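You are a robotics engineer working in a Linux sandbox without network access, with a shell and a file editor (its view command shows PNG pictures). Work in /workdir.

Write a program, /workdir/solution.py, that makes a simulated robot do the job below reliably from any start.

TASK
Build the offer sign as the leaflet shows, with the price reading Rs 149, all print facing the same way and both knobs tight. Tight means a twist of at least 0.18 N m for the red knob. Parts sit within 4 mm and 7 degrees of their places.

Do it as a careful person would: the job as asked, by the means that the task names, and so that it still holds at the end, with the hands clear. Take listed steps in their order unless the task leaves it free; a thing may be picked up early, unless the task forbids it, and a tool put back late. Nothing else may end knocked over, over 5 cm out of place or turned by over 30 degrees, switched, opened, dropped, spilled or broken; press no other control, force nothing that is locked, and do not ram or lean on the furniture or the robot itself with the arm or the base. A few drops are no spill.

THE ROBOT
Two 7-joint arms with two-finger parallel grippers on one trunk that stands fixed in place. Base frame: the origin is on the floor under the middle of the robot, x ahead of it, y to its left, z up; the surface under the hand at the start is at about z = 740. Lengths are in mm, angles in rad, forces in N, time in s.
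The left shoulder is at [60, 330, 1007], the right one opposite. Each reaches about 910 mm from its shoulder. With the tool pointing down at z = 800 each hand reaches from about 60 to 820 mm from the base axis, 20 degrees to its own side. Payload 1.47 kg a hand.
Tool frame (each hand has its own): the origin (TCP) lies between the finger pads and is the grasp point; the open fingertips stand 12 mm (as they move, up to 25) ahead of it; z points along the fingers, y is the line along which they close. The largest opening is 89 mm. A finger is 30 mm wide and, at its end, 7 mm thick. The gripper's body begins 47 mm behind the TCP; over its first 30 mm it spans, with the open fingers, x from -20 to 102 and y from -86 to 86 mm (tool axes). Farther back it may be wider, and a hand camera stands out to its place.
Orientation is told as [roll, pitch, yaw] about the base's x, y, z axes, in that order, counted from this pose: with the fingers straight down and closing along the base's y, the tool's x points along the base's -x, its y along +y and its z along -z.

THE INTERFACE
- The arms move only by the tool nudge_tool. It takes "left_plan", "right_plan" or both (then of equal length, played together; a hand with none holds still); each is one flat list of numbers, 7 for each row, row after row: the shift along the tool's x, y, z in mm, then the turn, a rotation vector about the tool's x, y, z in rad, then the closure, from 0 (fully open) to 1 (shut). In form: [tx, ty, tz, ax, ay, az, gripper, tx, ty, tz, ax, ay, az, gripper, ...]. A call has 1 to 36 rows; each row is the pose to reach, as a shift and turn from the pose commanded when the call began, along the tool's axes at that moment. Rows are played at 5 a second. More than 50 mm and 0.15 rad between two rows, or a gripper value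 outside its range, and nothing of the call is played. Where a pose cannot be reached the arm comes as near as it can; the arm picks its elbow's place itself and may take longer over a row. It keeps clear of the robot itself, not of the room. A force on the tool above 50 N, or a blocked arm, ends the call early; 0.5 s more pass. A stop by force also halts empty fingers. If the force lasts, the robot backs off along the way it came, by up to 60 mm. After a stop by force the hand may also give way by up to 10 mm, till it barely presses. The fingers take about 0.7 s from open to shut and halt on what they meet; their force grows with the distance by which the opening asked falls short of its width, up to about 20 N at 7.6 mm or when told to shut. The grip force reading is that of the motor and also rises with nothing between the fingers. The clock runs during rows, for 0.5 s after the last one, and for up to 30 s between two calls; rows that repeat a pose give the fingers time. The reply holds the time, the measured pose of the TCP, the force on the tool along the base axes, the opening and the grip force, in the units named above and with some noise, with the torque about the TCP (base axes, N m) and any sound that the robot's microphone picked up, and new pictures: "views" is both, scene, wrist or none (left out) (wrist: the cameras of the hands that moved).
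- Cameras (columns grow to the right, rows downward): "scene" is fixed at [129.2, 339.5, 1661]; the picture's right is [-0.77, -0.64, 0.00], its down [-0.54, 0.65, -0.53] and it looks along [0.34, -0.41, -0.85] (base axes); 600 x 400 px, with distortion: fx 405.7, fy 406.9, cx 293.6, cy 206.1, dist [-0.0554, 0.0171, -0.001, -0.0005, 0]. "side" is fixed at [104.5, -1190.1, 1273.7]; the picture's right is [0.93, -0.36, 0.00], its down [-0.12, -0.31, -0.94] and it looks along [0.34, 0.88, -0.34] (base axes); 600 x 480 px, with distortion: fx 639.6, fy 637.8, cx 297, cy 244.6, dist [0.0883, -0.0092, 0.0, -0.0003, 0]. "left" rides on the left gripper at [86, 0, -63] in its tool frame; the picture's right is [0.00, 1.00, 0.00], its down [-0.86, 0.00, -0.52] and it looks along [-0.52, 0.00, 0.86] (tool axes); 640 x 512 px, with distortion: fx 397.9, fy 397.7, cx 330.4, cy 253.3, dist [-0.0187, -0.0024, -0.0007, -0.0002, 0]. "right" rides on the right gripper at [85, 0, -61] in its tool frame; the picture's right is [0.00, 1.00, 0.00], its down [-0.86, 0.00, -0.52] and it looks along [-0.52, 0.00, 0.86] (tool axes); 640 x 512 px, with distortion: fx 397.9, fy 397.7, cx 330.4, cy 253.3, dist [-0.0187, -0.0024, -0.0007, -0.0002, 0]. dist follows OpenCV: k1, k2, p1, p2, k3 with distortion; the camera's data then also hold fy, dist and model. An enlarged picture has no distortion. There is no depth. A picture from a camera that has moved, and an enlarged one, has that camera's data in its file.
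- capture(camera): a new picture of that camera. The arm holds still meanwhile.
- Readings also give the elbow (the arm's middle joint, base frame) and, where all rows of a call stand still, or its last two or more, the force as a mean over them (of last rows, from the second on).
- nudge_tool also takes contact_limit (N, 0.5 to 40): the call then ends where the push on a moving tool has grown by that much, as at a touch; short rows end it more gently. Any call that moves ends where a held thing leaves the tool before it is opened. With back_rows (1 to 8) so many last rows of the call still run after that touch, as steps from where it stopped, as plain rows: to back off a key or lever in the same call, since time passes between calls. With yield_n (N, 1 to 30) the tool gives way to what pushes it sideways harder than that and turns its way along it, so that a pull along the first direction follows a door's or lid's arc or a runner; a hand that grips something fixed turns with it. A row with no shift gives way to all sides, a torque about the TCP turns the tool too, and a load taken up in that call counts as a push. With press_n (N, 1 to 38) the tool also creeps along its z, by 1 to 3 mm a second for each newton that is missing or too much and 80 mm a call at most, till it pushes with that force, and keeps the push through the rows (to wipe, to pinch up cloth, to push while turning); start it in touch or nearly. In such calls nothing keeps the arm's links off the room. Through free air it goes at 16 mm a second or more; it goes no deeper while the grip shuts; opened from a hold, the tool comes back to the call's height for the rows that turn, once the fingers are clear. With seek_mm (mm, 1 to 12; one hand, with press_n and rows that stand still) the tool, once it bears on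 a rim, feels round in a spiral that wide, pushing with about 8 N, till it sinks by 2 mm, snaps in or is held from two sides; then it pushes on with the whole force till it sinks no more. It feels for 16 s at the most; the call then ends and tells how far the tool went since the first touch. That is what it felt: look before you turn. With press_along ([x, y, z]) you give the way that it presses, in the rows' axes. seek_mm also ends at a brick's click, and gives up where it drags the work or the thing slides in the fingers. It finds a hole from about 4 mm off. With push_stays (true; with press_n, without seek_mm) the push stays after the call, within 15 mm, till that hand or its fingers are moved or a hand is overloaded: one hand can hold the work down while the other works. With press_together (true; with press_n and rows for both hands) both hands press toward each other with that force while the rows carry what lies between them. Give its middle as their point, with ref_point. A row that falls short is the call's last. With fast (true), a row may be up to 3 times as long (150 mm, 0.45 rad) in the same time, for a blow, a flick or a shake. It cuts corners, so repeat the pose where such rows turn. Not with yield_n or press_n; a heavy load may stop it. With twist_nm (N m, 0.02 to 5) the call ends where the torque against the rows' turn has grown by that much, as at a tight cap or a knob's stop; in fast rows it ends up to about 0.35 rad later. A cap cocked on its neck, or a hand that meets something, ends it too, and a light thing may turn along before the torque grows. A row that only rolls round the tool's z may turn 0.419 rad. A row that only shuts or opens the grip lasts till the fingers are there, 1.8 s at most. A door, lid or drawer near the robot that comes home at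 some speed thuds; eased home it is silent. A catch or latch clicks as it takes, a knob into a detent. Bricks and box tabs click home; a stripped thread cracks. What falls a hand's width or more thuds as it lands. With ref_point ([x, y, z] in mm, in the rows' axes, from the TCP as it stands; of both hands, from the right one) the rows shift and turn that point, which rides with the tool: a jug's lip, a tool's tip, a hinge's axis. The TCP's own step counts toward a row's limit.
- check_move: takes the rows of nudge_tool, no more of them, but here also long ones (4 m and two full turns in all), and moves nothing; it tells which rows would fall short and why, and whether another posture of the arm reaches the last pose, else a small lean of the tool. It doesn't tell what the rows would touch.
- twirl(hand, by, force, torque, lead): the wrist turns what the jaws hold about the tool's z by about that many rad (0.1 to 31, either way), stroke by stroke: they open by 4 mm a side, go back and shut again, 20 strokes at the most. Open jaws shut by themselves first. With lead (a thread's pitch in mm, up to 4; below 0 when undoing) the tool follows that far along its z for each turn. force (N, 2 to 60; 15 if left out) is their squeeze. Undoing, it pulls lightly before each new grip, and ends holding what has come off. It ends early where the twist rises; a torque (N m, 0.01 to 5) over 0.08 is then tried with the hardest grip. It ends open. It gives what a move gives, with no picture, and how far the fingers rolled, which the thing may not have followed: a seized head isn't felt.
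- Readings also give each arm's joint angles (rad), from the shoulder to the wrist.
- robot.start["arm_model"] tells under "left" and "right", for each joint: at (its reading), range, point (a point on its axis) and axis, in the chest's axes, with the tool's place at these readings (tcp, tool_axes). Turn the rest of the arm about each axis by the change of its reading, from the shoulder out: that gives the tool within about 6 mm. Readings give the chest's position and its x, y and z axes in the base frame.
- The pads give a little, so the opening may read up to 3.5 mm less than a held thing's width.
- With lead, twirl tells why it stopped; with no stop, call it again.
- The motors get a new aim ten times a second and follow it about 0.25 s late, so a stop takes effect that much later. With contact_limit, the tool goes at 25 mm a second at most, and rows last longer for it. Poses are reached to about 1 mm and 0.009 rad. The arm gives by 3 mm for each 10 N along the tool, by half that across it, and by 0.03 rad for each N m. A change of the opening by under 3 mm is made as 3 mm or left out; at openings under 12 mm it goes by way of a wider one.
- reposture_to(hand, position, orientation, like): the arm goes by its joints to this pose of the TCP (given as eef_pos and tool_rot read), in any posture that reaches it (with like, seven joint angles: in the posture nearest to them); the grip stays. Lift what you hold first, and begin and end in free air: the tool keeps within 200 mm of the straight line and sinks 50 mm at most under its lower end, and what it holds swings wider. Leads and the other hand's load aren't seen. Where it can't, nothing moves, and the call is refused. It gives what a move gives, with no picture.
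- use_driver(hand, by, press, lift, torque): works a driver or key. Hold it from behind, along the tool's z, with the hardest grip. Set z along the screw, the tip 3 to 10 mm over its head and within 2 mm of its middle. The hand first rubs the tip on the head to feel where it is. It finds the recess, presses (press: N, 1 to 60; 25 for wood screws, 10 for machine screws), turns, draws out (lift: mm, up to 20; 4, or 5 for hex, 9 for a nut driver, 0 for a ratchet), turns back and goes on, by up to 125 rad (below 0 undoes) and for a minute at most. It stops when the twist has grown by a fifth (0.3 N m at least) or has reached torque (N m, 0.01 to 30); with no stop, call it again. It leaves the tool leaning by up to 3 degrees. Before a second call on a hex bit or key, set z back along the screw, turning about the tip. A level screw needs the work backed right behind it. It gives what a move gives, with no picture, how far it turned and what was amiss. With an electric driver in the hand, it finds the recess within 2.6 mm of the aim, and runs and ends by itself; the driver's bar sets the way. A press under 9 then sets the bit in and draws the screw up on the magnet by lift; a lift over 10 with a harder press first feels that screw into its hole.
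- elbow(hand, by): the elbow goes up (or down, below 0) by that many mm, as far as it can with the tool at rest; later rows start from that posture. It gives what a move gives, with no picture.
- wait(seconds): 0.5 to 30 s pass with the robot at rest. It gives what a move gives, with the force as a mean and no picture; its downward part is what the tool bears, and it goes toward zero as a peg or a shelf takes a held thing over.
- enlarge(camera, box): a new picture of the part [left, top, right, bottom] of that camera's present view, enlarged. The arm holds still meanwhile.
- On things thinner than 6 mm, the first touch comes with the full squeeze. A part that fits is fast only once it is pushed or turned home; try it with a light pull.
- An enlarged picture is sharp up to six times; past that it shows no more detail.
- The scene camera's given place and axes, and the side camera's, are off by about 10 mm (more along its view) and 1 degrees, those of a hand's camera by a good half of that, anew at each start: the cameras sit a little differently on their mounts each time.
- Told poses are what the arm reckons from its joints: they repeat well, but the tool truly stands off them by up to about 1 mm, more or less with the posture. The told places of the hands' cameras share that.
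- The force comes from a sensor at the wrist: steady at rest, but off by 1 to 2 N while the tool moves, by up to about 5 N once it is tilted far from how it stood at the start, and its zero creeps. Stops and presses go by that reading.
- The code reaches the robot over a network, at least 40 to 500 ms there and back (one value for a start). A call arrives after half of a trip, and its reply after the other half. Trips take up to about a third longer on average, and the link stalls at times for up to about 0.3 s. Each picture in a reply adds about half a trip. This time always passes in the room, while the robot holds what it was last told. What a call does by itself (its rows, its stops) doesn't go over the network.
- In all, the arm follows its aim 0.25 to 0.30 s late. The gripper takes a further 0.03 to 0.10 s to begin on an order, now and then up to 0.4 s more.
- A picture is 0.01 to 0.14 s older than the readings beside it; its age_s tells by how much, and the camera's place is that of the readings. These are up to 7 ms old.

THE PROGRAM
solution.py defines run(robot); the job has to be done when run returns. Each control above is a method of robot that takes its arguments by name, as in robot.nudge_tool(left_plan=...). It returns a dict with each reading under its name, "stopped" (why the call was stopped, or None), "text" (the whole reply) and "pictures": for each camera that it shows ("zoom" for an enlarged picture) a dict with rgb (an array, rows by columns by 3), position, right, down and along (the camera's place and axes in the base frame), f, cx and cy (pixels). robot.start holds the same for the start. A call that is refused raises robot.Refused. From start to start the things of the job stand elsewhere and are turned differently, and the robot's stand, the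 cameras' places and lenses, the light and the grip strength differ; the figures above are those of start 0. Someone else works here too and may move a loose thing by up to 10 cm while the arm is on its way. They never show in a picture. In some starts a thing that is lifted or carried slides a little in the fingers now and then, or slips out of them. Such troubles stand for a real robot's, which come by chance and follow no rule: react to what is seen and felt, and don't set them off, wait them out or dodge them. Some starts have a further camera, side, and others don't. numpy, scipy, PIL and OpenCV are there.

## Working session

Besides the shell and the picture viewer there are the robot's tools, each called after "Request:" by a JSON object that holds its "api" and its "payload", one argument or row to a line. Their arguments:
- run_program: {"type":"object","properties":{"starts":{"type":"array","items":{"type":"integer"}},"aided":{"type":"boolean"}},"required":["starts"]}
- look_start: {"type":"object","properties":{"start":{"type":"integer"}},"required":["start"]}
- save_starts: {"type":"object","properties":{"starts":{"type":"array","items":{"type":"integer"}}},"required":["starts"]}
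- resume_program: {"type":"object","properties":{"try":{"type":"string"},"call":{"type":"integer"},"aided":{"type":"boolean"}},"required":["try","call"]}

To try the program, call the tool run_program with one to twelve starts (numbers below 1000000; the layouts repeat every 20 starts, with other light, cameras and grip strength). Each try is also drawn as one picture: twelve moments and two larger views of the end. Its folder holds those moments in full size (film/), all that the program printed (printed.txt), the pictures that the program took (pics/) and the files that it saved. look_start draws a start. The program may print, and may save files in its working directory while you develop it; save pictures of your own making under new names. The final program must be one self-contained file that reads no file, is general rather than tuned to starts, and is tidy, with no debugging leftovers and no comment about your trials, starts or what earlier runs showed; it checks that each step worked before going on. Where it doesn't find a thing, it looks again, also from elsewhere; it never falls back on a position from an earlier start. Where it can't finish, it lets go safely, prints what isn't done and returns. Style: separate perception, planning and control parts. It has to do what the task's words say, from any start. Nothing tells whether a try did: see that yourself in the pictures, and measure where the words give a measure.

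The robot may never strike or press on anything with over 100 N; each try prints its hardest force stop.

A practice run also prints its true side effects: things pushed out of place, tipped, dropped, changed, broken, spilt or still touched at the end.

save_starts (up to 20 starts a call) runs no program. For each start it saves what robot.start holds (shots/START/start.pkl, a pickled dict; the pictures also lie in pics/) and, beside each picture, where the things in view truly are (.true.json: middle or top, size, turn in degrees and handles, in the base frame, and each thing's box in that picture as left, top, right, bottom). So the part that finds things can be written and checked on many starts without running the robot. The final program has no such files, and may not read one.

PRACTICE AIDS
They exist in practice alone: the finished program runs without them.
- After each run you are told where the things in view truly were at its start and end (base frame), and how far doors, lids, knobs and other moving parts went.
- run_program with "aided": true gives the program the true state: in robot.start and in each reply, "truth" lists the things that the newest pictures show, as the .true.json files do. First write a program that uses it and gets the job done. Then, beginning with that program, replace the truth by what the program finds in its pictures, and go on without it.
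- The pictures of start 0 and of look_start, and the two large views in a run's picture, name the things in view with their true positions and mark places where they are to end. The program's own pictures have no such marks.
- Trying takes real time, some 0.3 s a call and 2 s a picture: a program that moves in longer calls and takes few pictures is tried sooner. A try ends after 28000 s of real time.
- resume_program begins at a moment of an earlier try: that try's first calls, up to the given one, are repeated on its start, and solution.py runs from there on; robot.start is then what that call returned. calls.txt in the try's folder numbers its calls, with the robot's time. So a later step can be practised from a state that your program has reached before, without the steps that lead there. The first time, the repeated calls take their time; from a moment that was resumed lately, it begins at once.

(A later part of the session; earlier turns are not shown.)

```bash
cd /workdir; cat src/e_plan.py
```

```text
from d_find import *

# =============================================================================
# Planning: reach, clearance and routes
# =============================================================================

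OPEN = 88.7
ROW_SHIFT, ROW_TURN = 48, 0.145


def tool_axes(yaw, pitch=0):
    return turn(EZ, yaw) @ turn(EY, pitch) @ TOOL_DOWN


def attitude(T):
    """A tool's lean from straight down as a rotation vector, and its yaw."""
    axis = np.cross(-EZ, T[:3, 2])
    swing = unit(axis) * np.arctan2(np.linalg.norm(axis), -T[2, 2])
    return swing, heading(-Rotation.from_rotvec(-swing).apply(T[:3, 0]))


def between(start, end, shift=ROW_SHIFT, angle=ROW_TURN):
    """Rows from one pose straight to another."""
    step = difference(end, start)
    count = int(np.ceil(max(np.linalg.norm(step[:3]) / shift, np.linalg.norm(step[3:]) / angle, 1)))
    return [stepped(start, step * k / count) for k in range(1, count + 1)]


class Reach:
    """What one arm can reach, reckoned from where its wrist has to be."""

    def __init__(self, shoulder):
        self.shoulder = shoulder

    def wrist(self, T):
        return T[:3, 3] - 246.7 * T[:3, 2] - self.shoulder

    def stretch(self, T):
        wrist, along = self.wrist(T), T[:3, 2]
        return np.linalg.norm(wrist - 76 * unit(wrist - along * (wrist @ along)))

    def twist(self, T):
        """The tool's yaw against the arm, from 0 to 360 degrees; the last joint's stop lies at both ends."""
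        return (attitude(T)[1] - heading(self.wrist(T))) % 360

    def strain(self, T):
        """0 for an easy pose, 1 or more for one out of reach."""
        return max(0, (self.stretch(T) - 560) / 80, (abs(self.twist(T) - 180) - 110) / 45,
                   (240 - np.linalg.norm(self.wrist(T)[:2])) / 90)

    def drawn_in(self, T):
        inward = unit(-self.wrist(T) * (1, 1, 0))
        while self.stretch(T) > 630 and self.wrist(T) @ inward < 0:
            T = shifted(T, 5 * inward)
        return T


def clearance(T, opening, obstacles, load=None, floor=TABLE):
    """The room round a hand and its load, which is a shape and its pose in the tool frame; 40 mm at most."""
    least = 40
    for frame, boxes in [(T, hand_boxes(opening))] + ([(T @ load[1], load[0].boxes)] if load else []):
        corners = apply(frame, box_corners(boxes).reshape(-1, 3))
        near = obstacles[((obstacles > corners.min(axis=0) - 40) & (obstacles < corners.max(axis=0) + 40)).all(axis=1)]
        least = min(least, distance(apply(inverse(frame), near), boxes), corners[:, 2].min() - floor)
    return least


def route(reach, start, twist, goal, opening, obstacles, load):
    """Rows through free air to a goal, over or round what is in the way, or None."""
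    (swing, yaw), (last_swing, last_yaw) = attitude(start), attitude(goal)
    sweep = reach.twist(goal) - twist - wrap(reach.twist(start) - twist)
    sweep += wrap(last_yaw - yaw - sweep)
    angle = np.radians(abs(sweep)) + np.linalg.norm(last_swing - swing)

    def at(position, share):
        lean_now = Rotation.from_rotvec(swing + share * (last_swing - swing)).as_matrix()
        return pose(position, lean_now @ tool_axes(yaw + share * sweep))

    def rows(stops, fineness):
        for (a, done), (b, share) in zip(stops, stops[1:]):
            count = int(np.ceil(fineness * max(np.linalg.norm(b - a) / ROW_SHIFT, (share - done) * angle / ROW_TURN)))
            yield from (at(a + (b - a) * k / count, done + (share - done) * k / count) for k in range(1, count + 1))
            if count and share in (0, 1):
                yield at(b, share)

    def room(T):
        return clearance(T, opening, obstacles, load, TABLE + 35)

    ends = [(T[:3, 3], room(T)) for T in (start, goal)]

    def passable(T):
        needed = min(20, *(least - 2 + 0.15 * np.linalg.norm(T[:3, 3] - place) for place, least in ends))
        return reach.stretch(T) < 644 and room(T) > needed

    first, last = start[:3, 3], goal[:3, 3]
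    ways = [[(first, 0), (last, 1)]]
    for height in np.arange(max(first[2], last[2]), 1200, 35):
        for bend in (0, -130, 130):
            places = (first, 0), ((first + last) / 2 + bend * EX, 0.5), (last, 1)
            high = [(reach.drawn_in(at((*place[:2], height), share))[:3, 3], share) for place, share in places]
            ways.append([(first, 0), *high, (last, 1)])
    return next((list(rows(way, 1)) for way in ways if all(map(passable, rows(way, 2)))), None)


def looking_at(target, yaw, elevation, distance_to):
    """The tool pose from which a hand's camera has the target in the middle of its picture."""
    axes = tool_axes(yaw, elevation - 58.9)
    return pose(target - axes @ ((86, 0, -62) + distance_to * np.array([-0.517, 0, 0.856])), axes)


def viewpoint(reach, target, yaw, elevation, distance_to, obstacles, load=None, leeway=75):
    """A pose to look from that is as near the wish as reach and room allow, or None."""
    options = []
    for aside, tilt, further in itertools.product(range(-leeway, leeway + 1, 15), (0, -10, 10, -20), (0, 50, 110)):
        wish = looking_at(target, yaw + aside, elevation + tilt, distance_to + further)
        T = reach.drawn_in(wish)
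        off, strain = gap(T, wish)[0] / distance_to, reach.strain(T)
        if strain < 0.9 and off < 0.3 and elevation + tilt > 30:
            options.append((abs(aside) / 30 + abs(tilt) / 12 + further / 70 + 6 * off + strain ** 2, T))
    options.sort(key=lambda option: option[0])
    return next((T for _, T in options if clearance(T, OPEN, obstacles, load, TABLE + 30) > 25), None)


# =============================================================================
# Planning: grasps
# =============================================================================

STANDOFF = 55
SLACK = 8
STROKE = 36
PAD = lattice((-13.5, 0, -22.5), (13.5, 0, -1.5), 3)


@dataclass
class Handling:
    """How a kind of part is held, and how it goes in."""
    width: float        # between the fingers
    opening: float      # to come and go with
    spots: list         # where the middle of the pads may be, as (x, z)
    floor: float        # the fingers stay above this z
    pitches: tuple
    entry: float        # how far above its seat it meets its hole
    clear: float        # how far above its seat it is clear of everything
    capture: float      # how far off it still finds its hole
    home: float = 4.5   # from how far above its seat it may be let go
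    skew: float = 0.0   # how far it is turned once seated: a tab that lies flush on a wall can be jolted out


BLOCK = Handling(20, 44, [(0, 53)], 25, (0, 15, 30, 45), 10, 78, 1.3, skew=2.5)
HANDLING = {
    "post": Handling(12, 40, [(0, 112), (0, 88)], 62, (0, 20, 45), 22, 70, 2.0, home=9),
    "price rail": Handling(26, 46, [(25, 15), (-25, 15), (0, 15), (45, 15), (-45, 15)], 3, (0, 15, 30), 80.4, 114, 1.6),
    "top rail": Handling(10, 30, [(0, 24), (30, 24), (-30, 24), (0, 28.5)], 12, (0, 15, 30), 21, 34, 1.8, home=11),
    "knob": Handling(26.7, 45, [(0, 19)], 3, (0, 22), 4.8, 18, 1.25),
    "poster": Handling(1.2, 24, [(0, 60), (-30, 60), (30, 60)], 35, (0, 15, 30), 16, 30, 1.5, home=11),
    **dict.fromkeys(["block", *BLOCK_WIDTHS], BLOCK),
}


@dataclass(eq=False)
class Grasp:
    """The tool in a part's frame as the fingers come, and once they have squared the part up."""
    tool: np.ndarray
    held: np.ndarray
    width: float
    opening: float
    cost: float = 0.0


def approach(T):
    """The most downward way in which open fingers can pass a part."""
    return unit(T[2, 1] * T[:3, 1] - EZ)


def grasp_pose(part, grasp):
    """Where the tool takes a part. The poster is stood upright in its slot, or it would bind there."""
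    if part.kind == "poster" and lean(part.pose) < 10:
        upright = pose(rotation=turn(EX, -np.degrees(np.arcsin(part.pose[2, 1]))))
        return part.centred @ upright @ pose(-part.shape.middle) @ grasp.tool
    return part.pose @ grasp.tool


def standoff(T, by=STANDOFF):
    return shifted(T, -by * approach(T))


def grasp_at(part, spot, axes, width, opening, cost, floor=-np.inf, skew=np.eye(3)):
    """A grasp with the pads on a spot, drawn back until the fingers clear the ground; None if too little is held."""
    held, skew = pose(spot + (12 - fingertip(width)) * axes[:, 2], axes), pose(spot - skew @ spot, skew)
    corners = box_corners(finger_boxes(opening)).reshape(-1, 3) + (0, 0, fingertip(width) - fingertip(opening))
    for _ in range(30):
        if (apply(held, corners)[:, 2].min() > floor - 0.1
                and distance(apply(inverse(held), part.shape.skin), finger_boxes(opening)[-1:]) > 4
                and apply(part.pose @ skew @ held, corners)[:, 2].min() > part.bottom + 2.4):
            break
        held = shifted(held, -axes[:, 2])
    pads, boxes = apply(held, PAD + (0, 0, fingertip(width)))[:, None], part.shape.boxes
    covered = ((pads > boxes[:, 0]) & (pads < boxes[:, 1]) | (np.abs(axes[:, 1]) > 0.99)).all(axis=2)
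    area = 9 * covered.any(axis=1).sum()
    if area < 60:
        return None
    width = min(width, np.ptp(box_corners(boxes[covered.any(axis=0)]) @ axes[:, 1]))
    return Grasp(skew @ held, held, width, opening, cost + 300 / area)


def fitting_grasps(part):
    """The grasps with which a part can be put into the sign."""
    way = HANDLING[part.kind]
    yaws = np.arange(0, 360, 360 / max(2, part.shape.symmetry))
    pitches = sorted({sign * pitch for pitch in way.pitches for sign in (1, -1)})
    for (rank, (x, z)), yaw, pitch in itertools.product(enumerate(way.spots), yaws, pitches):
        axes = tool_axes(yaw, pitch)
        if (part.pose[:3, :3] @ axes)[2, 2] < -np.cos(np.radians(53)):
            yield grasp_at(part, np.array([x, 0, z]), axes, way.width, way.opening, 0.3 * rank + abs(pitch) / 10, way.floor)


def passing_grasps(part):
    """Grasps by which a part can be lifted however it lies: square on two faces, or eased toward level fingers."""
    rotation, corners = part.pose[:3, :3], part.shape.corners
    across = [turn(EZ, 36 * k) @ EY for k in range(5)] if part.kind == "knob" else np.eye(3)
    for axis, sign, pitch in itertools.product(across, (1, -1), (0, 22, -22, 45, -45)):
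        closing, extent = sign * rotation @ axis, corners @ axis
        slope, width = np.degrees(np.arcsin(np.clip(closing[2], -1, 1))), np.ptp(extent)
        frame = rotation.T @ turn(EZ, heading(closing) - 90)
        axes = frame @ turn(EX, slope) @ turn(EY, pitch) @ TOOL_DOWN
        spots = [part.shape.middle + axis * ((extent.max() + extent.min()) / 2 - part.shape.middle @ axis)]
        if "rail" in part.kind:
            spots.append(spots[0] + axes[:, 2] * (((corners - spots[0]) @ axes[:, 2]).min() - 1) * (pitch == 0))
            spots = [spot + offset * EX for spot in spots for offset in (0, 35, -35)]
        for spot, ease in itertools.product(spots, (0, np.clip(slope, -20, 20))):
            if width < 56 and abs(slope - ease) < 46:
                cost = abs(pitch) / 20 + abs(spot[0]) / 30 + abs(ease) / 20
                yield grasp_at(part, spot, axes, width, width + 18, cost, skew=turn(frame[:, 0], -ease))


def pose_cost(reach, T, opening, obstacles, rise, floor=TABLE):
    """How awkward a pose and the one above it are; infinite if they can't be taken."""
    strain = max(reach.strain(T), reach.strain(standoff(T, rise)))
    room = clearance(T, opening, obstacles, None, floor) if strain < 1 else 0
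    if room < 1 or clearance(standoff(T, 30), opening, obstacles) < 1:
        return np.inf
    return 3 * strain ** 4 + 4 * ramp(-room, -8, -1)


def pick_options(reach, part, grasps, obstacles):
    """The grasps that a hand can take, with their costs, the best first."""
    options = [(grasp.cost + pose_cost(reach, grasp_pose(part, grasp), grasp.opening, obstacles, STANDOFF), grasp)
               for grasp in grasps if grasp]
    return sorted((option for option in options if option[0] < np.inf), key=lambda option: option[0])


def plan_seating(reach, part, grasp, goal, obstacles):
    """The cost and the turn about the seat's axis of the best way to seat a part that is held so."""
    if grasp.held[2, 2] > -np.cos(np.radians(53)):
        return np.inf, 0
    return min((pose_cost(reach, goal @ pose(rotation=turn(EZ, yaw)) @ grasp.held, grasp.opening, obstacles,
                          HANDLING[part.kind].clear), yaw) for yaw in np.arange(0, 360, 360 / part.shape.symmetry))


def plan_fitting(reach, part, grasps, goal, obstacles):
    """The cost and grasp of the best way to pick a part up and seat it; infinite and None if there is none."""
    best = np.inf, None
    for cost, grasp in pick_options(reach, part, grasps, obstacles):
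        if cost > best[0]:
            break
        best = min(best, (cost + plan_seating(reach, part, grasp, goal, obstacles)[0], grasp), key=lambda plan: plan[0])
    return best


def righted(part, grasp):
    """The most upright attitude in which a hand can set a part down, and the height from which it has to let go."""
    rotation = part.pose[:3, :3]
    tool = rotation @ grasp.held[:3, :3]
    options = [Rotation.align_vectors([EZ], [rotation[:, 2]])[0].as_matrix(), np.eye(3)]
    options += [turn(tool[:, 1], angle) for angle in (90, -90)] + [turn(tool[:, 0], angle) for angle in (45, -45)]
    options = [option @ rotation for option in options if (option @ tool)[2, 2] < -np.cos(np.radians(53))]
    best = max(options, key=lambda option: option[2, 2], default=rotation)
    if best[2, 2] < min(0.95, rotation[2, 2] + 0.3):
        best = rotation
    fingers = apply(grasp.held, box_corners(finger_boxes(grasp.width + SLACK)).reshape(-1, 3))
    return best, max(0.5, 2.5 + (part.shape.corners @ best[2]).min() - (fingers @ best[2]).min())


def set_down_poses(reach, part, grasp, room, obstacles):
    """Poses on the bare table at which a held part can be let go; near, roomy and easy places come first."""
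    rotation, drop = righted(part, grasp)
    places, rooms = GRID[::14, ::14].reshape(-1, 2), room[::14, ::14].ravel()
    away, out = (np.linalg.norm(places - point[:2], axis=1) for point in (part.middle, reach.shoulder))
    order = np.argsort(away + np.maximum(out, 550) - 3 * np.minimum(rooms, 70))
    for margin, limit in ((40, 1.5), (22, 3.5), (8, 7)):
        for place, yaw in itertools.product(places[order][rooms[order] > margin][:200], range(0, 360, 20)):
            T = resting(part.shape, turn(EZ, yaw) @ rotation, place, TABLE + drop)
            if (map_values(room, apply(T, part.shape.core)).min() > margin
                    and pose_cost(reach, T @ grasp.held, grasp.width + SLACK, obstacles, STANDOFF, TABLE - 8) < limit):
                yield T


def plan_set_down(reach, part, grasp, goal, room, obstacles):
    """Where to let go of a part so that it can next be fitted, or else be turned more upright; None without room."""
    poses = itertools.islice(set_down_poses(reach, part, grasp, room, obstacles), 150)
    stands = [Body(part.kind, T, part.shape) for T in poses]
    if not stands:
        return None
    fitting = list(fitting_grasps(stands[0]))
    righting = [way for way in passing_grasps(stands[0])
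                if way and righted(stands[0], way)[0][2, 2] > stands[0].pose[2, 2] + 0.3]
    ready = (stand for stand in stands if plan_fitting(reach, stand, fitting, goal, obstacles)[0] < 7)
    turnable = (stand for stand in stands if any(cost < 6 for cost, _ in pick_options(reach, stand, righting, obstacles)))
    return next(itertools.chain(ready, turnable, stands)).pose


def plan_strokes(reach, knob, rail, obstacles):
    """The cost of the best way to turn a knob, and a function that gives the tool's pose at each angle of a stroke.

    The fingers stand a little outside the knob's middle, so as to pass the ridge, and may lean to reach further.
    """
    outward = np.sign((knob.middle - rail.middle) @ rail.pose[:3, 0]) * rail.pose[:3, 0]
    axis = pose((*knob.pose[:2, 3], TABLE), turn(EZ, heading(outward)))

    def strokes(yaw, pitch):
        tips = pose((8, 0, max(165.5, 160 + 16 * np.sin(np.radians(pitch)))), turn(EY, -pitch) @ tool_axes(yaw))
        return lambda angle: axis @ pose(rotation=turn(EZ, angle)) @ tips @ pose((0, 0, -fingertip(27)))

    def awkwardness(yaw, pitch):
        tools = [strokes(yaw, pitch)(angle) for angle in (-STROKE, 0, STROKE)]
        strain = max(reach.strain(T) for T in [*tools, raised(tools[1], 30)])
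        return (3 * strain ** 4 + pitch / 10 - sum(min(clearance(T, 34, obstacles), 6) for T in tools)
                + 100 * (strain > 1 or np.ptp([reach.twist(T) for T in tools]) > 180))

    cost, *way = min((awkwardness(*way), *way) for way in itertools.product((0, 180), (0, 14, 27)))
    return cost, strokes(*way)


# =============================================================================
# Planning: drawing things near
# =============================================================================

AXLE = 60


def sockets(foot):
    return apply(foot, [(-SPAN, 0, 0), (SPAN, 0, 0)])


def workable(foot, reaches, clutter, limit):
    """Whether both hands reach both sockets, with room to work."""
    far = max(np.linalg.norm((place - reach.shoulder)[:2]) for place in sockets(foot) for reach in reaches)
    return far < limit and all(clearance(foot @ pose((x, 0, height), tool_axes(yaw)), 45, clutter) > 10
                               for x, height in ((-60, 140), (60, 140), (-108, 190), (108, 190)) for yaw in (0, 180))


def trailed(foot, end, first, run, second):
    """The foot's poses when it is led by one socket: it swings about a point near its other end like a trailer."""
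    axle = pose((-end * AXLE, 0, 0))
    poses = [foot @ axle]
    for step in (pose(rotation=turn(EZ, first)), pose((run, 0, 0)), pose(rotation=turn(EZ, second))):
        poses += between(poses[-1], poses[-1] @ step, 10, 0.06)
    return [T @ inverse(axle) for T in poses]


def drag_options(foot, end, room, reaches):
    """Swing, run and swing that keep the foot on the bare table, with costs that favour an easy reach."""
    swings, runs = np.arange(-96, 97, 6), np.arange(-220, 221, 10)
    first, run, second = np.meshgrid(swings, runs, swings, indexing="ij")
    way = np.exp(1j * np.radians(heading(foot[:3, 0]) + first))
    axle = complex(*apply(foot, (-end * AXLE, 0, 0))[:2]) + run * way
    way = way * np.exp(1j * np.radians(second))
    rim = lattice((-125, -50), (125, 50), 25)
    rim = rim[(np.abs(rim) == (125, 50)).any(axis=1)] @ (1, 1j) + end * AXLE
    spots = axle[..., None] + way[..., None] * rim
    margin = map_values(room, np.stack([spots.real, spots.imag], axis=-1)).min(axis=-1)
    i, j = len(swings) // 2, len(runs) // 2
    free = margin >= min(8, margin[i, j, i])

    def unbroken(passable, middle, axis):
        halves = np.split(passable, [middle], axis)
        before = np.flip(np.logical_and.accumulate(np.flip(halves[0], axis), axis), axis)
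        return np.concatenate([before, np.logical_and.accumulate(halves[1], axis)], axis)

    free = unbroken(free[:, j:j + 1, i:i + 1], i, 0) & unbroken(free[:, :, i:i + 1], j, 1) & unbroken(free, i, 2)
    far = np.max([np.abs(axle + way * (end * AXLE + x) - complex(*reach.shoulder[:2]))
                  for x in (-SPAN, SPAN) for reach in reaches], axis=0)
    cost = 6 * np.maximum(far, 660) + 1.5 * (np.abs(first) + np.abs(second)) + 0.5 * np.abs(run) - 6 * np.minimum(margin, 25)
    return [(value, end, *moves) for value, *moves in zip(cost[free], first[free], run[free], second[free])]


def plan_drag(foot, reaches, room, obstacles, clutter):
    """The hand, its grasp on a socket and the foot's poses that bring the foot within easy reach, or None."""
    options = sorted(option for end in (1, -1) for option in drag_options(foot, end, room, reaches.values()))
    for _, end, *moves in options[:3000]:
        poses = trailed(foot, end, *moves)
        if not workable(poses[-1], reaches.values(), clutter, np.inf):
            continue
        for yaw, (hand, reach) in itertools.product((0, 180, 90, 270), reaches.items()):
            tool = pose((end * SPAN, 0, PLATE_TOP + 4 + fingertip(22.8)), tool_axes(yaw))
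            grasp = Grasp(tool, tool, 22.8, 45)
            tools = [T @ grasp.tool for T in [*poses[::3], poses[-1]]]
            if (np.ptp([reach.twist(T) for T in tools]) < 200
                    and all(pose_cost(reach, T, grasp.opening, obstacles, STANDOFF) < 2.5 for T in tools)):
                return hand, grasp, poses
    return None


def plan_pull(reach, tray, obstacles):
    """Where a hand can pinch the near rim of a tray, and the shift that draws the tray a little nearer; or None."""
    toward = apply(inverse(tray.pose), reach.shoulder)
    outward = max((EX, EY, -EX, -EY), key=lambda way: way @ toward)
    rim = ((tray.shape.corners @ outward).max() - 2) * outward + (8.5 + fingertip(4)) * EZ
    shift = 30 * tray.pose[:3, :3] @ outward
    for aside, yaw in itertools.product((0, 40, -40, 80, -80), (90, -90)):
        tool = tray.pose @ pose(rim + aside * np.cross(EZ, outward), tool_axes(heading(outward) + yaw))
        if all(pose_cost(reach, T, 36, obstacles, STANDOFF) < 3 for T in (tool, shifted(tool, shift))):
            return tool, shift
    return None
```

```bash
cd /workdir; cat src/g_job.py
```

```text
from f_control import *

# =============================================================================
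# Control: the job
# =============================================================================

# The leaflet's steps: the part, what it is fitted to, and where.
STEPS = [
    *(("post", "foot", (x, 0, PLATE_TOP)) for x in (-SPAN, SPAN)),
    ("price rail", "foot", (0, 0, COLLAR_TOP)),
    *((text, "price rail", (x, 0, 6)) for text, x in POCKETS.items()),
    ("top rail", "foot", (0, 0, SHOULDER)),
    *(("knob", "top rail", (x, 0, STUD_TOP - SHOULDER - 4.8)) for x in (-SPAN, SPAN)),
    ("poster", "top rail", (0, 0, RAIL_TOP - SHOULDER)),
]
# Where to try a part on its hole, in units of the hole's capture.
PECKS = [np.zeros(3)] + [radius * turn(EZ, angle) @ EY for radius, angles in (
    (1, (0, 180, 60, 240, 120, 300)), (1.9, (90, 270, 30, 210, 150, 330, 0, 180))) for angle in angles]


class Unfinished(Exception):
    """The job can't go on."""


# Besides plain setbacks, pictures that show nothing of use can upset the sums.
TROUBLES = Setback, ValueError, cv2.error


class Job:
    """Builds the sign, with one arm at work and the other out of the way."""

    def __init__(self, robot):
        readings = dict(robot.start)
        self.arms = {hand: Arm(robot, hand, readings) for hand in ("left", "right")}
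        self.arm = self.arms["left"]
        self.scene = Scene()
        self.spurned, self.pulled = [], []

    # ----- arms

    def park(self, arm):
        arm.travel(pose((330, 480 * arm.side, 1080), tool_axes(90 * arm.side)), self.scene.obstacles())
        if arm.contortion > 0.6:
            arm.unwind()

    def use(self, arm):
        """Makes an arm the working one. An arm whose joints are winding toward their ends starts afresh."""
        if arm is not self.arm or arm.contortion > 1.5:
            self.park(self.arm)
        self.arm = arm

    def nearer_arm(self, place):
        return self.arms["left" if place[1] > 0 else "right"]

    def back_off(self, by=STANDOFF):
        self.arm.shift_to(self.arm.reach.drawn_in(standoff(self.arm.aim, by)), 25)

    # ----- looking

    def look_at(self, target, yaw, elevation, distance_to, leeway=75):
        """A list of the one view that comes nearest to the wish; empty if there is no place to look from."""
        arm, obstacles = self.arm, self.scene.obstacles()
        T = viewpoint(arm.reach, np.array(target, float), yaw, elevation, distance_to, obstacles, arm.cargo, leeway)
        if T is None:
            return []
        arm.travel(T, obstacles, OPEN)
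        return [arm.look()]

    def look_round(self, target, distance_to, elevation=62):
        """Views of a place from both sides."""
        bearing = heading(target - self.arm.reach.shoulder)
        twists = (60, 300) if self.arm.twist < 180 else (300, 60)
        return [view for twist in twists for view in self.look_at(target, bearing + twist, elevation, distance_to, 30)]

    def sweep(self, ahead):
        """Views of the whole table from both hands."""
        views = []
        for arm in sorted(self.arms.values(), key=lambda arm: arm is not self.arm):
            self.use(arm)
            own = []
            for aside, yaw, distance_to in ((140, 15, 500), (320, 50, 440), (300, 305, 440)):
                own += self.look_at((ahead, aside * arm.side, TABLE), yaw * arm.side, 62, distance_to)
            if arm.camera.table_colour is None:
                arm.camera.table_colour = table_colour(own)
            views += own
        return views

    def survey(self):
        """Finds the foot, calibrates both cameras on it, and finds the parts."""
        scene, views = self.scene, []
        for arm in self.arms.values():
            arm.raise_elbow()
        self.park(self.arms["right"])
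        for ahead in (590, 470, 700, 590):
            views = views[-12:] + self.sweep(ahead)
            sightings = agreeing([sighting for view in views[-6:] for sighting in foot_sightings(view)])
            if not sightings:
                continue
            scene.foot = Body("foot", level(max(sightings, key=lambda sighting: sighting[1].support)[1].pose))
            scene.table = Table(views, scene.foot)
            for arm in sorted(self.arms.values(), key=lambda arm: arm is not self.arm):
                self.use(arm)
                close = [view for yaw, elevation in ((275, 70), (20, 55), (75, 75))
                         for view in self.look_at(scene.foot.middle, yaw * arm.side, elevation, 320)]
                own = [sighting for sighting in sightings if sighting[0].camera is arm.camera]
                own += [found for view in close for found in foot_sightings(view)]
                foot = calibrate(arm.camera, agreeing(own), [view for view in views + close if view.camera is arm.camera])
                if foot is None:
                    break
                scene.foot.pose, views = foot, views + close
            else:
                scene.table = Table(views, scene.foot)
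                scene.take_stock(views)
                return
        raise Unfinished("the foot isn't to be found")

    def find_sign(self):
        """Measures the foot anew, wherever it has got to."""
        scene = self.scene
        for distance_to in (330, 440, 520):
            views = self.look_round(scene.foot.middle, distance_to)
            if views and scene.follow_sign(views, 6):
                return
            sightings = agreeing([sighting for view in views for sighting in foot_sightings(view)])
            if sightings:
                scene.move_sign(level(sightings[-1][1].pose))
        raise Unfinished("the foot isn't to be found")

    def search(self, place):
        self.use(self.nearer_arm(place))
        views = self.look_round(np.array([*place[:2], TABLE + 20]), 400)
        if len(views) > 1:
            self.scene.take_stock(views)

    def read(self, part):
        """Looks at a block or the price rail until its front is known."""
        scene, views = self.scene, list(part.views)
        self.use(self.nearer_arm(part.middle))
        bearing = heading(part.middle - self.arm.reach.shoulder)
        if part.pose[:3, 1] @ (turn(EZ, bearing) @ EX - 2 * EZ) < 0:
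            part.pose = part.pose @ HALF_TURN
        prints = scene.study(part, views)
        for aside in (0, 20, -20):
            inward = part.pose[:3, 1]
            if part.read or inward[2] > 0.6:
                break
            yaw = heading(inward) + aside if inward[2] > -0.6 else bearing + 60 * self.arm.side + 3 * aside
            fresh = self.look_at(part.middle, yaw, 45 if inward[2] > -0.6 else 65, 280, 45)
            views += fresh
            prints = scene.study(part, views)
            if prints == [None, None] and not part.read:
                part.pose = part.pose @ HALF_TURN
            for other in scene.loose:
                if fresh and other.kind == "block" and not other.read and other is not part:
                    scene.study(other, other.views + fresh)
        if not part.read and prints != [None, ""] and part.pose[2, 2] > -0.5:
            scene.loose.remove(part)
        part.read = True

    def find(self, kind):
        """Loose parts of a kind, or else blocks that may be it; looks further afield until there is one."""
        scene = self.scene
        places = [scene.foot.middle + (0, aside, 0) for aside in (-280, 280, 0)]
        places += [(x, y) for x in (450, 700) for y in (-130, -400, 130, 400)]
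        for place in [None, *places]:
            if place is not None:
                self.search(place)
            for part in sorted(scene.loose, key=lambda part: part.middle[0]):
                if family(part.kind) == family(kind) and not part.read and all(
                        other.kind != kind or not other.read for other in scene.loose):
                    self.read(part)
            for wanted in (kind, family(kind)):
                parts = [part for part in scene.loose if part.kind == wanted and part.read]
                if parts:
                    return parts
        raise Unfinished(f"the {kind} isn't to be found")

    def lose(self, part):
        """Looks for a part that isn't where it was thought to be."""
        if part in self.scene.loose:
            self.scene.loose.remove(part)
        self.search(part.middle)

    # ----- drawing things near

    def draw_foot_near(self):
        """Slides the foot over the table until both hands reach both of its sockets."""
        scene, reaches = self.scene, {hand: arm.reach for hand, arm in self.arms.items()}
        for _ in range(4):
            if workable(scene.foot.pose, reaches.values(), scene.table.clutter, 682):
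                return
            plan = plan_drag(scene.foot.pose, reaches, scene.room(scene.foot), scene.obstacles(scene.foot),
                             scene.table.clutter)
            if plan is None:
                return
            hand, grasp, poses = plan
            self.use(self.arms[hand])
            arm = self.arm
            arm.travel(standoff(poses[0] @ grasp.tool), scene.obstacles(), grasp.opening)
            if scene.follow_sign([arm.look()]) and gap(scene.foot.pose, poses[0])[0] < 8:
                tools = [scene.foot.pose @ inverse(poses[0]) @ T @ grasp.tool for T in poses]
                arm.shift_to(standoff(tools[0]))
                if not arm.line(tools[0], contact_limit=6):
                    arm.set_fingers(0)
                    if abs(arm.opening - grasp.width) < 4:
                        arm.play(tools[1:], contact_limit=22)
                        scene.move_sign(level(arm.tool @ inverse(grasp.tool)))
                    arm.set_fingers(grasp.opening)
                self.back_off()
            self.find_sign()

    def draw_tray_near(self, part):
        """Pulls the tray of a part that lies too far off a little nearer, once at most; tells whether it tried."""
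        scene, arm = self.scene, self.nearer_arm(part.middle)
        tray, far = scene.table.tray_under(part), np.linalg.norm((part.middle - arm.reach.shoulder)[:2]) > 690
        plan = far and tray and tray not in self.pulled and plan_pull(arm.reach, tray, scene.obstacles(tray))
        if not plan:
            return False
        tool, shift = plan
        self.use(arm)
        arm.travel(standoff(tool), scene.obstacles(), 36)
        if not arm.line(tool, contact_limit=5):
            arm.set_fingers(0)
            if not arm.empty:
                self.pulled.append(tray)
                arm.line(shifted(tool, shift), 10, contact_limit=10)
                scene.move_tray(tray, difference(arm.tool, tool)[:3] * (1, 1, 0))
            arm.set_fingers(36)
        self.back_off()
        return True

    # ----- picking and setting down

    def line_up(self, part, grasp):
        """Brings the open fingers over a part, looks at it from there, and returns the pose in which to grasp it."""
        arm, scene = self.arm, self.scene
        views = [view for view in part.views if view.camera is arm.camera][-3:]
        for _ in range(3):
            expected = grasp_pose(part, grasp)
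            if len(views) < 2:
                views = views + self.look_at(part.middle, attitude(expected)[1] + 70, 55, 260, 135)
            arm.travel(standoff(expected), scene.obstacles(), grasp.opening)
            if not scene.follow_part(part, views + [arm.look()]):
                self.lose(part)
                raise Setback(f"the {part.kind} has moved")
            views, tool = part.views[:-1], grasp_pose(part, grasp)
            if np.all(np.less(gap(tool, expected), (5, 5))):
                break
        arm.play([*between(arm.aim, standoff(tool)), standoff(tool)])
        return tool

    def pick(self, part, grasp):
        arm, scene = self.arm, self.scene
        tool = self.line_up(part, grasp)
        self.spurned.append(tool)
        if arm.line(tool, contact_limit=6) and gap(arm.tool, tool)[0] > 4:
            raise Setback(f"the fingers met something at the {part.kind}")
        rest = arm.wrench()
        arm.set_fingers(0)
        if arm.empty or not 0.6 * grasp.width - 3 < arm.opening < 1.2 * grasp.width + 3:
            arm.set_fingers(grasp.opening)
            self.back_off()
            self.lose(part)
            raise Setback(f"the fingers didn't close on the {part.kind}")
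        scene.loose.remove(part)
        grip = inverse(arm.tool) @ tool @ inverse(grasp.held)
        arm.hold(part, shifted(grip, (inverse(grasp.held)[1, 3] - grip[1, 3]) * EY), grasp.opening)
        low, obstacles = arm.aim, scene.obstacles()
        arm.shift_to(raised(low, 18), 4)
        if (rest - arm.wrench())[2] > (0.95 if part.kind == "poster" else 1.7):
            arm.line(low, 4, contact_limit=8)
            arm.let_go()
            scene.loose.append(part)
            raise Setback(f"the {part.kind} doesn't come free")
        self.spurned.pop()
        lifts = [height for height in range(34, 140, 15)
                 if clearance(raised(low, height), arm.opening, obstacles, arm.cargo) > 6]
        arm.shift_to(raised(low, min(lifts, default=34)), 15)
        self.check_grip(arm.look())

    def check_grip(self, view):
        """Updates how the held part sits in the fingers. The poster shows edge-on only."""
        arm = self.arm
        if arm.empty:
            raise Setback(f"the {arm.load.kind} has slipped out")
        if arm.load.kind != "poster":
            follow_held(arm.load, view, self.scene.bodies(), arm.pads)
            arm.grip = inverse(arm.tool) @ arm.load.pose

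    def set_down(self, goal):
        """Stands the held part on the bare table, as upright as it can, and if possible ready to go to its goal."""
        arm, scene, part = self.arm, self.scene, self.arm.load
        grasp, obstacles = arm.grasp, scene.obstacles()
        T = plan_set_down(arm.reach, part, grasp, goal, scene.room(), obstacles)
        if T is None:
            raise Unfinished(f"there is no room for the {part.kind}")
        arm.travel(raised(T, 45) @ grasp.held, obstacles)
        self.check_grip(arm.look())
        arm.shift_to(raised(T, 12 if arm.firm else 45) @ inverse(arm.grip))
        arm.line(T @ inverse(arm.grip), 4, contact_limit=4)
        arm.let_go(arm.opening + SLACK)
        arm.shift_to(standoff(arm.aim, 20), 5)
        self.back_off(40)
        scene.loose.append(part)
        part.read = part.kind != "block"
        views = self.look_round(part.middle, 280)
        if not (views and scene.follow_part(part, views) and part.support > 0.62
                and rests(part, scene.bodies(part), scene.table)):
            self.lose(part)

    def take_anyhow(self, part):
        """Picks up a part that can't be fitted from where it lies."""
        obstacles, options = self.scene.obstacles(part), []
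        for arm in self.arms.values():
            for cost, grasp in pick_options(arm.reach, part, self.untried(part, passing_grasps(part)), obstacles):
                rotation, drop = righted(part, grasp)
                options.append((cost - 12 * rotation[2, 2] + 0.5 * drop, arm, grasp))
        if not options:
            raise Unfinished(f"the {part.kind} can't be grasped")
        _, arm, grasp = min(options, key=lambda option: option[0])
        self.use(arm)
        self.pick(part, grasp)

    def untried(self, part, grasps):
        return [grasp for grasp in grasps if grasp and not any(
            np.all(np.less(gap(grasp_pose(part, grasp), T), (8, 10))) for T in self.spurned)]

    # ----- fitting

    def sight(self, host):
        """Measures the sign and the held part from where the hand is, and tells whether the sign shows."""
        view, scene = self.arm.look(), self.scene
        self.check_grip(view)
        if not scene.follow_sign([view]):
            return False
        if host is not scene.foot:
            result = follow(host, [view], scene.bodies(), host.centred, (1.0, 1.0, 0.2), (0.2, 0.1, 0.5), 2.5)
            if result.support > 0.45:
                host.pose = result.pose
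        return True

    def insert(self, host, seat):
        """Tries the held part on its hole, seats it and lets go; tells whether it went in."""
        arm, way = self.arm, HANDLING[self.arm.load.kind]
        tries = [0, 0]

        def tool_at(height):
            first, second = (way.capture * PECKS[count] for count in tries)
            nudge = pose((first + second) / 2, turn(EZ, np.degrees((second[1] - first[1]) / (2 * SPAN))))
            return raised(host.pose @ nudge @ seat, height) @ inverse(arm.grip)

        self.use(arm)
        arm.travel(tool_at(way.clear), self.scene.obstacles())
        if not self.sight(host):
            self.find_sign()
            arm.travel(tool_at(way.clear), self.scene.obstacles())
            self.sight(host)
        if way.clear > way.entry + 20:
            arm.shift_to(tool_at(way.clear))
            if arm.line(tool_at(way.entry + 10), contact_limit=5):
                return False
            self.sight(host)
        while arm.firm and max(tries) < len(PECKS):
            arm.shift_to(tool_at(way.entry + 6))
            rest = arm.wrench()
            blocked = arm.line(tool_at(way.entry - 4.2), 4, contact_limit=22)
            push, slide = arm.wrench() - rest, arm.tool[2, 3] - tool_at(way.entry)[2, 3]
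            if slide > 2.5:
                arm.grip = inverse(arm.tool) @ raised(arm.load.pose, -slide)
            elif not blocked and push[2] < 1.8 and np.linalg.norm(push[3:]) < 0.2:
                if way.entry > 5:
                    arm.line(tool_at(0.3), 10, contact_limit=8)
                if arm.tool[2, 3] < tool_at(way.home)[2, 3]:
                    if way.skew:
                        arm.line(arm.aim @ arm.grip @ pose(rotation=turn(EZ, way.skew)) @ inverse(arm.grip))
                    arm.let_go()
                    return True
                push = np.r_[EZ, 0, 0, 0]
            along = (arm.tool[:3, 3] + np.cross(EZ, push[3:]) / max(push[2], 1) * 1000 - arm.load.middle) @ host.pose[:3, 0]
            ends = [along < 45, along > -45] if "rail" in arm.load.kind else [True, True]
            arm.line(raised(arm.aim, tool_at(way.entry + 10)[2, 3] - arm.aim[2, 3]), 10)
            tries = [count + missed for count, missed in zip(tries, ends)]
            self.sight(host)
        return False

    def confirm(self, part):
        """Checks from two sides that a part sits where it should; if not, it no longer counts as fitted."""
        arm, scene, way = self.arm, self.scene, HANDLING[part.kind]
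        self.back_off(max(STANDOFF, way.clear if part.kind == "price rail" else 0))
        views, yaw = [arm.look()], attitude(arm.aim)[1] + (70 if arm.twist < 180 else -70)
        self.use(arm)
        views += self.look_at(part.middle, yaw, 52, 260, 135)
        scene.follow_sign(views)
        result = follow(part, views, scene.bodies(), part.centred, 1.5, (1.5, 1, 1) if "rail" in part.kind else 2)
        seen = Body(part.kind, result.pose, part.shape)
        if result.support > 0.4 and np.linalg.norm(seen.middle - part.middle) < 4 and lean(seen.pose) < 6:
            if "rail" in part.kind:
                part.pose = level(seen.pose, part.pose[2, 3])
            return True
        scene.fitted.remove(part)
        if result.support > 0.55:
            part.pose, part.views = result.pose, views
            scene.loose.append(part)
        else:
            self.lose(part)
        raise Setback(f"the {part.kind} isn't seated")

    def tighten(self, knob, rail):
        """Runs a knob down in quick strokes, and draws it tight in small steps."""
        plans = [(*plan_strokes(arm.reach, knob, rail, self.scene.obstacles(knob, rail)), arm) for arm in self.arms.values()]
        _, tool_at, arm = min(plans, key=lambda plan: plan[0] + 2 * (plan[2] is not self.arm))
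        self.use(arm)

        def arc(end):
            start = wrap(heading(arm.aim[:3, 1]) - heading(tool_at(0)[:3, 1]))
            return [tool_at(angle) for angle in np.linspace(start, end, int(abs(end - start) / 8.2) + 2)[1:]]

        def torque():
            push = arm.wrench() - rest
            return push[5] + np.cross(arm.tool[:3, 3] - knob.middle, push[:3])[2] / 1000

        def take_hold():
            rows = [arm.aim, *arc(STROKE), tool_at(STROKE), tool_at(STROKE)]
            arm.play(rows, [1 - 34 / OPEN] * (len(rows) - 1) + [1.0])
            if not 22 < arm.opening < 31:
                raise Setback("the knob isn't between the fingers")

        def draw_tight():
            peak = 0
            for angle in np.arange(STROKE - 3, -STROKE - 1, -3):
                arm.play([tool_at(angle)])
                now = torque()
                peak = max(peak, now)
                if now > 0.27 or peak > 0.2 and now < peak - 0.03:
                    break
            return peak

        arm.travel(raised(tool_at(0), 30), self.scene.obstacles(), 38)
        if arm.line(tool_at(0), contact_limit=6):
            raise Setback("the fingers met something at the knob")
        rest, snug, peaks = arm.wrench(), False, [0]
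        for _ in range(45):
            take_hold()
            if snug:
                peaks.append(draw_tight())
                snug = peaks[-1] > 0.09
            else:
                snug = arm.play(arc(-STROKE), twist_nm=0.12) or torque() > 0.09
            if peaks[-1] > 0.27 or sum(peak > 0.2 for peak in peaks) > 1 or sum(peak > 0.15 for peak in peaks) > 3:
                break
        arm.set_fingers(36)
        self.back_off()
        if max(peaks) < 0.19:
            raise Setback("the knob doesn't tighten")
        knob.pose = pose((*knob.pose[:2, 3], TABLE + RAIL_TOP), knob.pose[:3, :3])

    def recover(self):
        """Gets the working hand clear after a setback."""
        arm = self.arm
        arm.call("wait", seconds=1)
        if not arm.load:
            arm.set_fingers(max(arm.opening, min(arm.opening + 12, 50)))
        with suppress(Setback):
            self.back_off(35)

    def trace_slip(self, goal):
        """Opens the fingers from which a part has slipped. Right over its seat, it may have dropped in."""
        part = self.arm.load
        self.arm.let_go()
        if np.linalg.norm((part.pose - goal)[:2, 3]) < 8:
            part.pose = goal
            self.scene.fitted.append(part)
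        else:
            self.lose(part)

    def fetch(self, kind, goal):
        """Picks up a part of a kind, if possible so that it can be seated at the goal."""
        parts, plans = self.find(kind), []
        for part, arm in itertools.product(parts, self.arms.values()):
            if part.kind == kind:
                cost, grasp = plan_fitting(arm.reach, part, self.untried(part, fitting_grasps(part)), goal,
                                           self.scene.obstacles(part))
                plans.append((cost + 0.5 * (arm is not self.nearer_arm(part.middle)), arm, part, grasp))
        _, arm, part, grasp = min(plans, key=lambda plan: plan[0], default=[None] * 4)
        if grasp:
            self.use(arm)
            self.pick(part, grasp)
        elif not self.draw_tray_near(parts[0]):
            self.take_anyhow(parts[0])

    def install(self, kind, host_kind, place):
        """One attempt at one of the leaflet's steps, from wherever the last attempt ended."""
        scene, seat = self.scene, pose(place)
        host = next(body for body in [scene.foot, *scene.fitted] if body.kind == host_kind)
        if self.arm.load and self.arm.empty:
            self.trace_slip(host.pose @ seat)
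        for part in scene.fitted:
            if part.kind == kind and gap(part.pose, host.pose @ seat)[0] < 20:
                return self.confirm(part)
        if not self.arm.load:
            self.fetch(kind, host.pose @ seat)
        part = self.arm.load
        if not part:
            return False
        cost, yaw = plan_seating(self.arm.reach, part, self.arm.grasp, host.pose @ seat, scene.obstacles())
        if part.kind == kind and cost < np.inf and self.arm.firm:
            if self.insert(host, seat @ pose(rotation=turn(EZ, yaw))):
                part.pose = host.pose @ seat
                scene.fitted.append(part)
                return self.confirm(part)
            self.back_off(HANDLING[kind].clear)
        if kind != "poster":
            self.set_down(host.pose @ seat)
        return False

    def tighten_last(self):
        self.tighten(self.scene.fitted[-1], next(body for body in self.scene.fitted if body.kind == "top rail"))

    def inspect(self):
        """Looks the finished sign over from both sides."""
        views = self.look_round(self.scene.foot.middle + 90 * EZ, 340, 42)
        if not (views and self.scene.follow_sign(views)):
            self.find_sign()
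            return False
        missing = [part.kind for part in self.scene.fitted if self.scene.is_lacking(part, views)]
        if missing:
            raise Unfinished(f"the sign lacks the {' and the '.join(missing)}")
        return True

    def withdraw(self):
        """Puts down whatever is held, and takes the hand away."""
        arm = self.arm
        if arm.empty:
            arm.load = None
        with suppress(*TROUBLES, Unfinished):
            if arm.load:
                self.recover()
                self.set_down(self.scene.foot.pose)
        with suppress(*TROUBLES):
            if arm.load:
                arm.line(raised(arm.aim, TABLE - arm.load.bottom), contact_limit=4)
                arm.let_go()
                self.back_off()
        with suppress(*TROUBLES, Unfinished):
            self.persist(self.park, self.arm)

    def persist(self, action, *arguments):
        """Repeats an action until it says that it is done."""
        reason, setback = "nothing came of it", False
        for _ in range(10):
            try:
                if setback:
                    self.recover()
                setback = False
                if action(*arguments) is not False:
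                    return
            except TROUBLES as trouble:
                reason, setback = str(trouble), True
        raise Unfinished(reason)

    def build(self):
        """Does the job, and returns a report."""
        tasks = [("find the parts", self.survey), ("draw the foot near", self.draw_foot_near)]
        for step in STEPS:
            tasks.append((f"fit the {step[0]}", self.install, *step))
            if step[0] == "knob":
                tasks.append(("tighten the knob", self.tighten_last))
        tasks.append(("check the sign", self.inspect))
        report = "The sign is built."
        for number, (_, *action) in enumerate(tasks):
            try:
                self.persist(*action)
            except Unfinished as reason:
                report = f"Stopped, as {reason}. Not done: {', '.join(task[0] for task in tasks[number:])}."
                break
        self.withdraw()
        return report


def run(robot):
    print(Job(robot).build())
```

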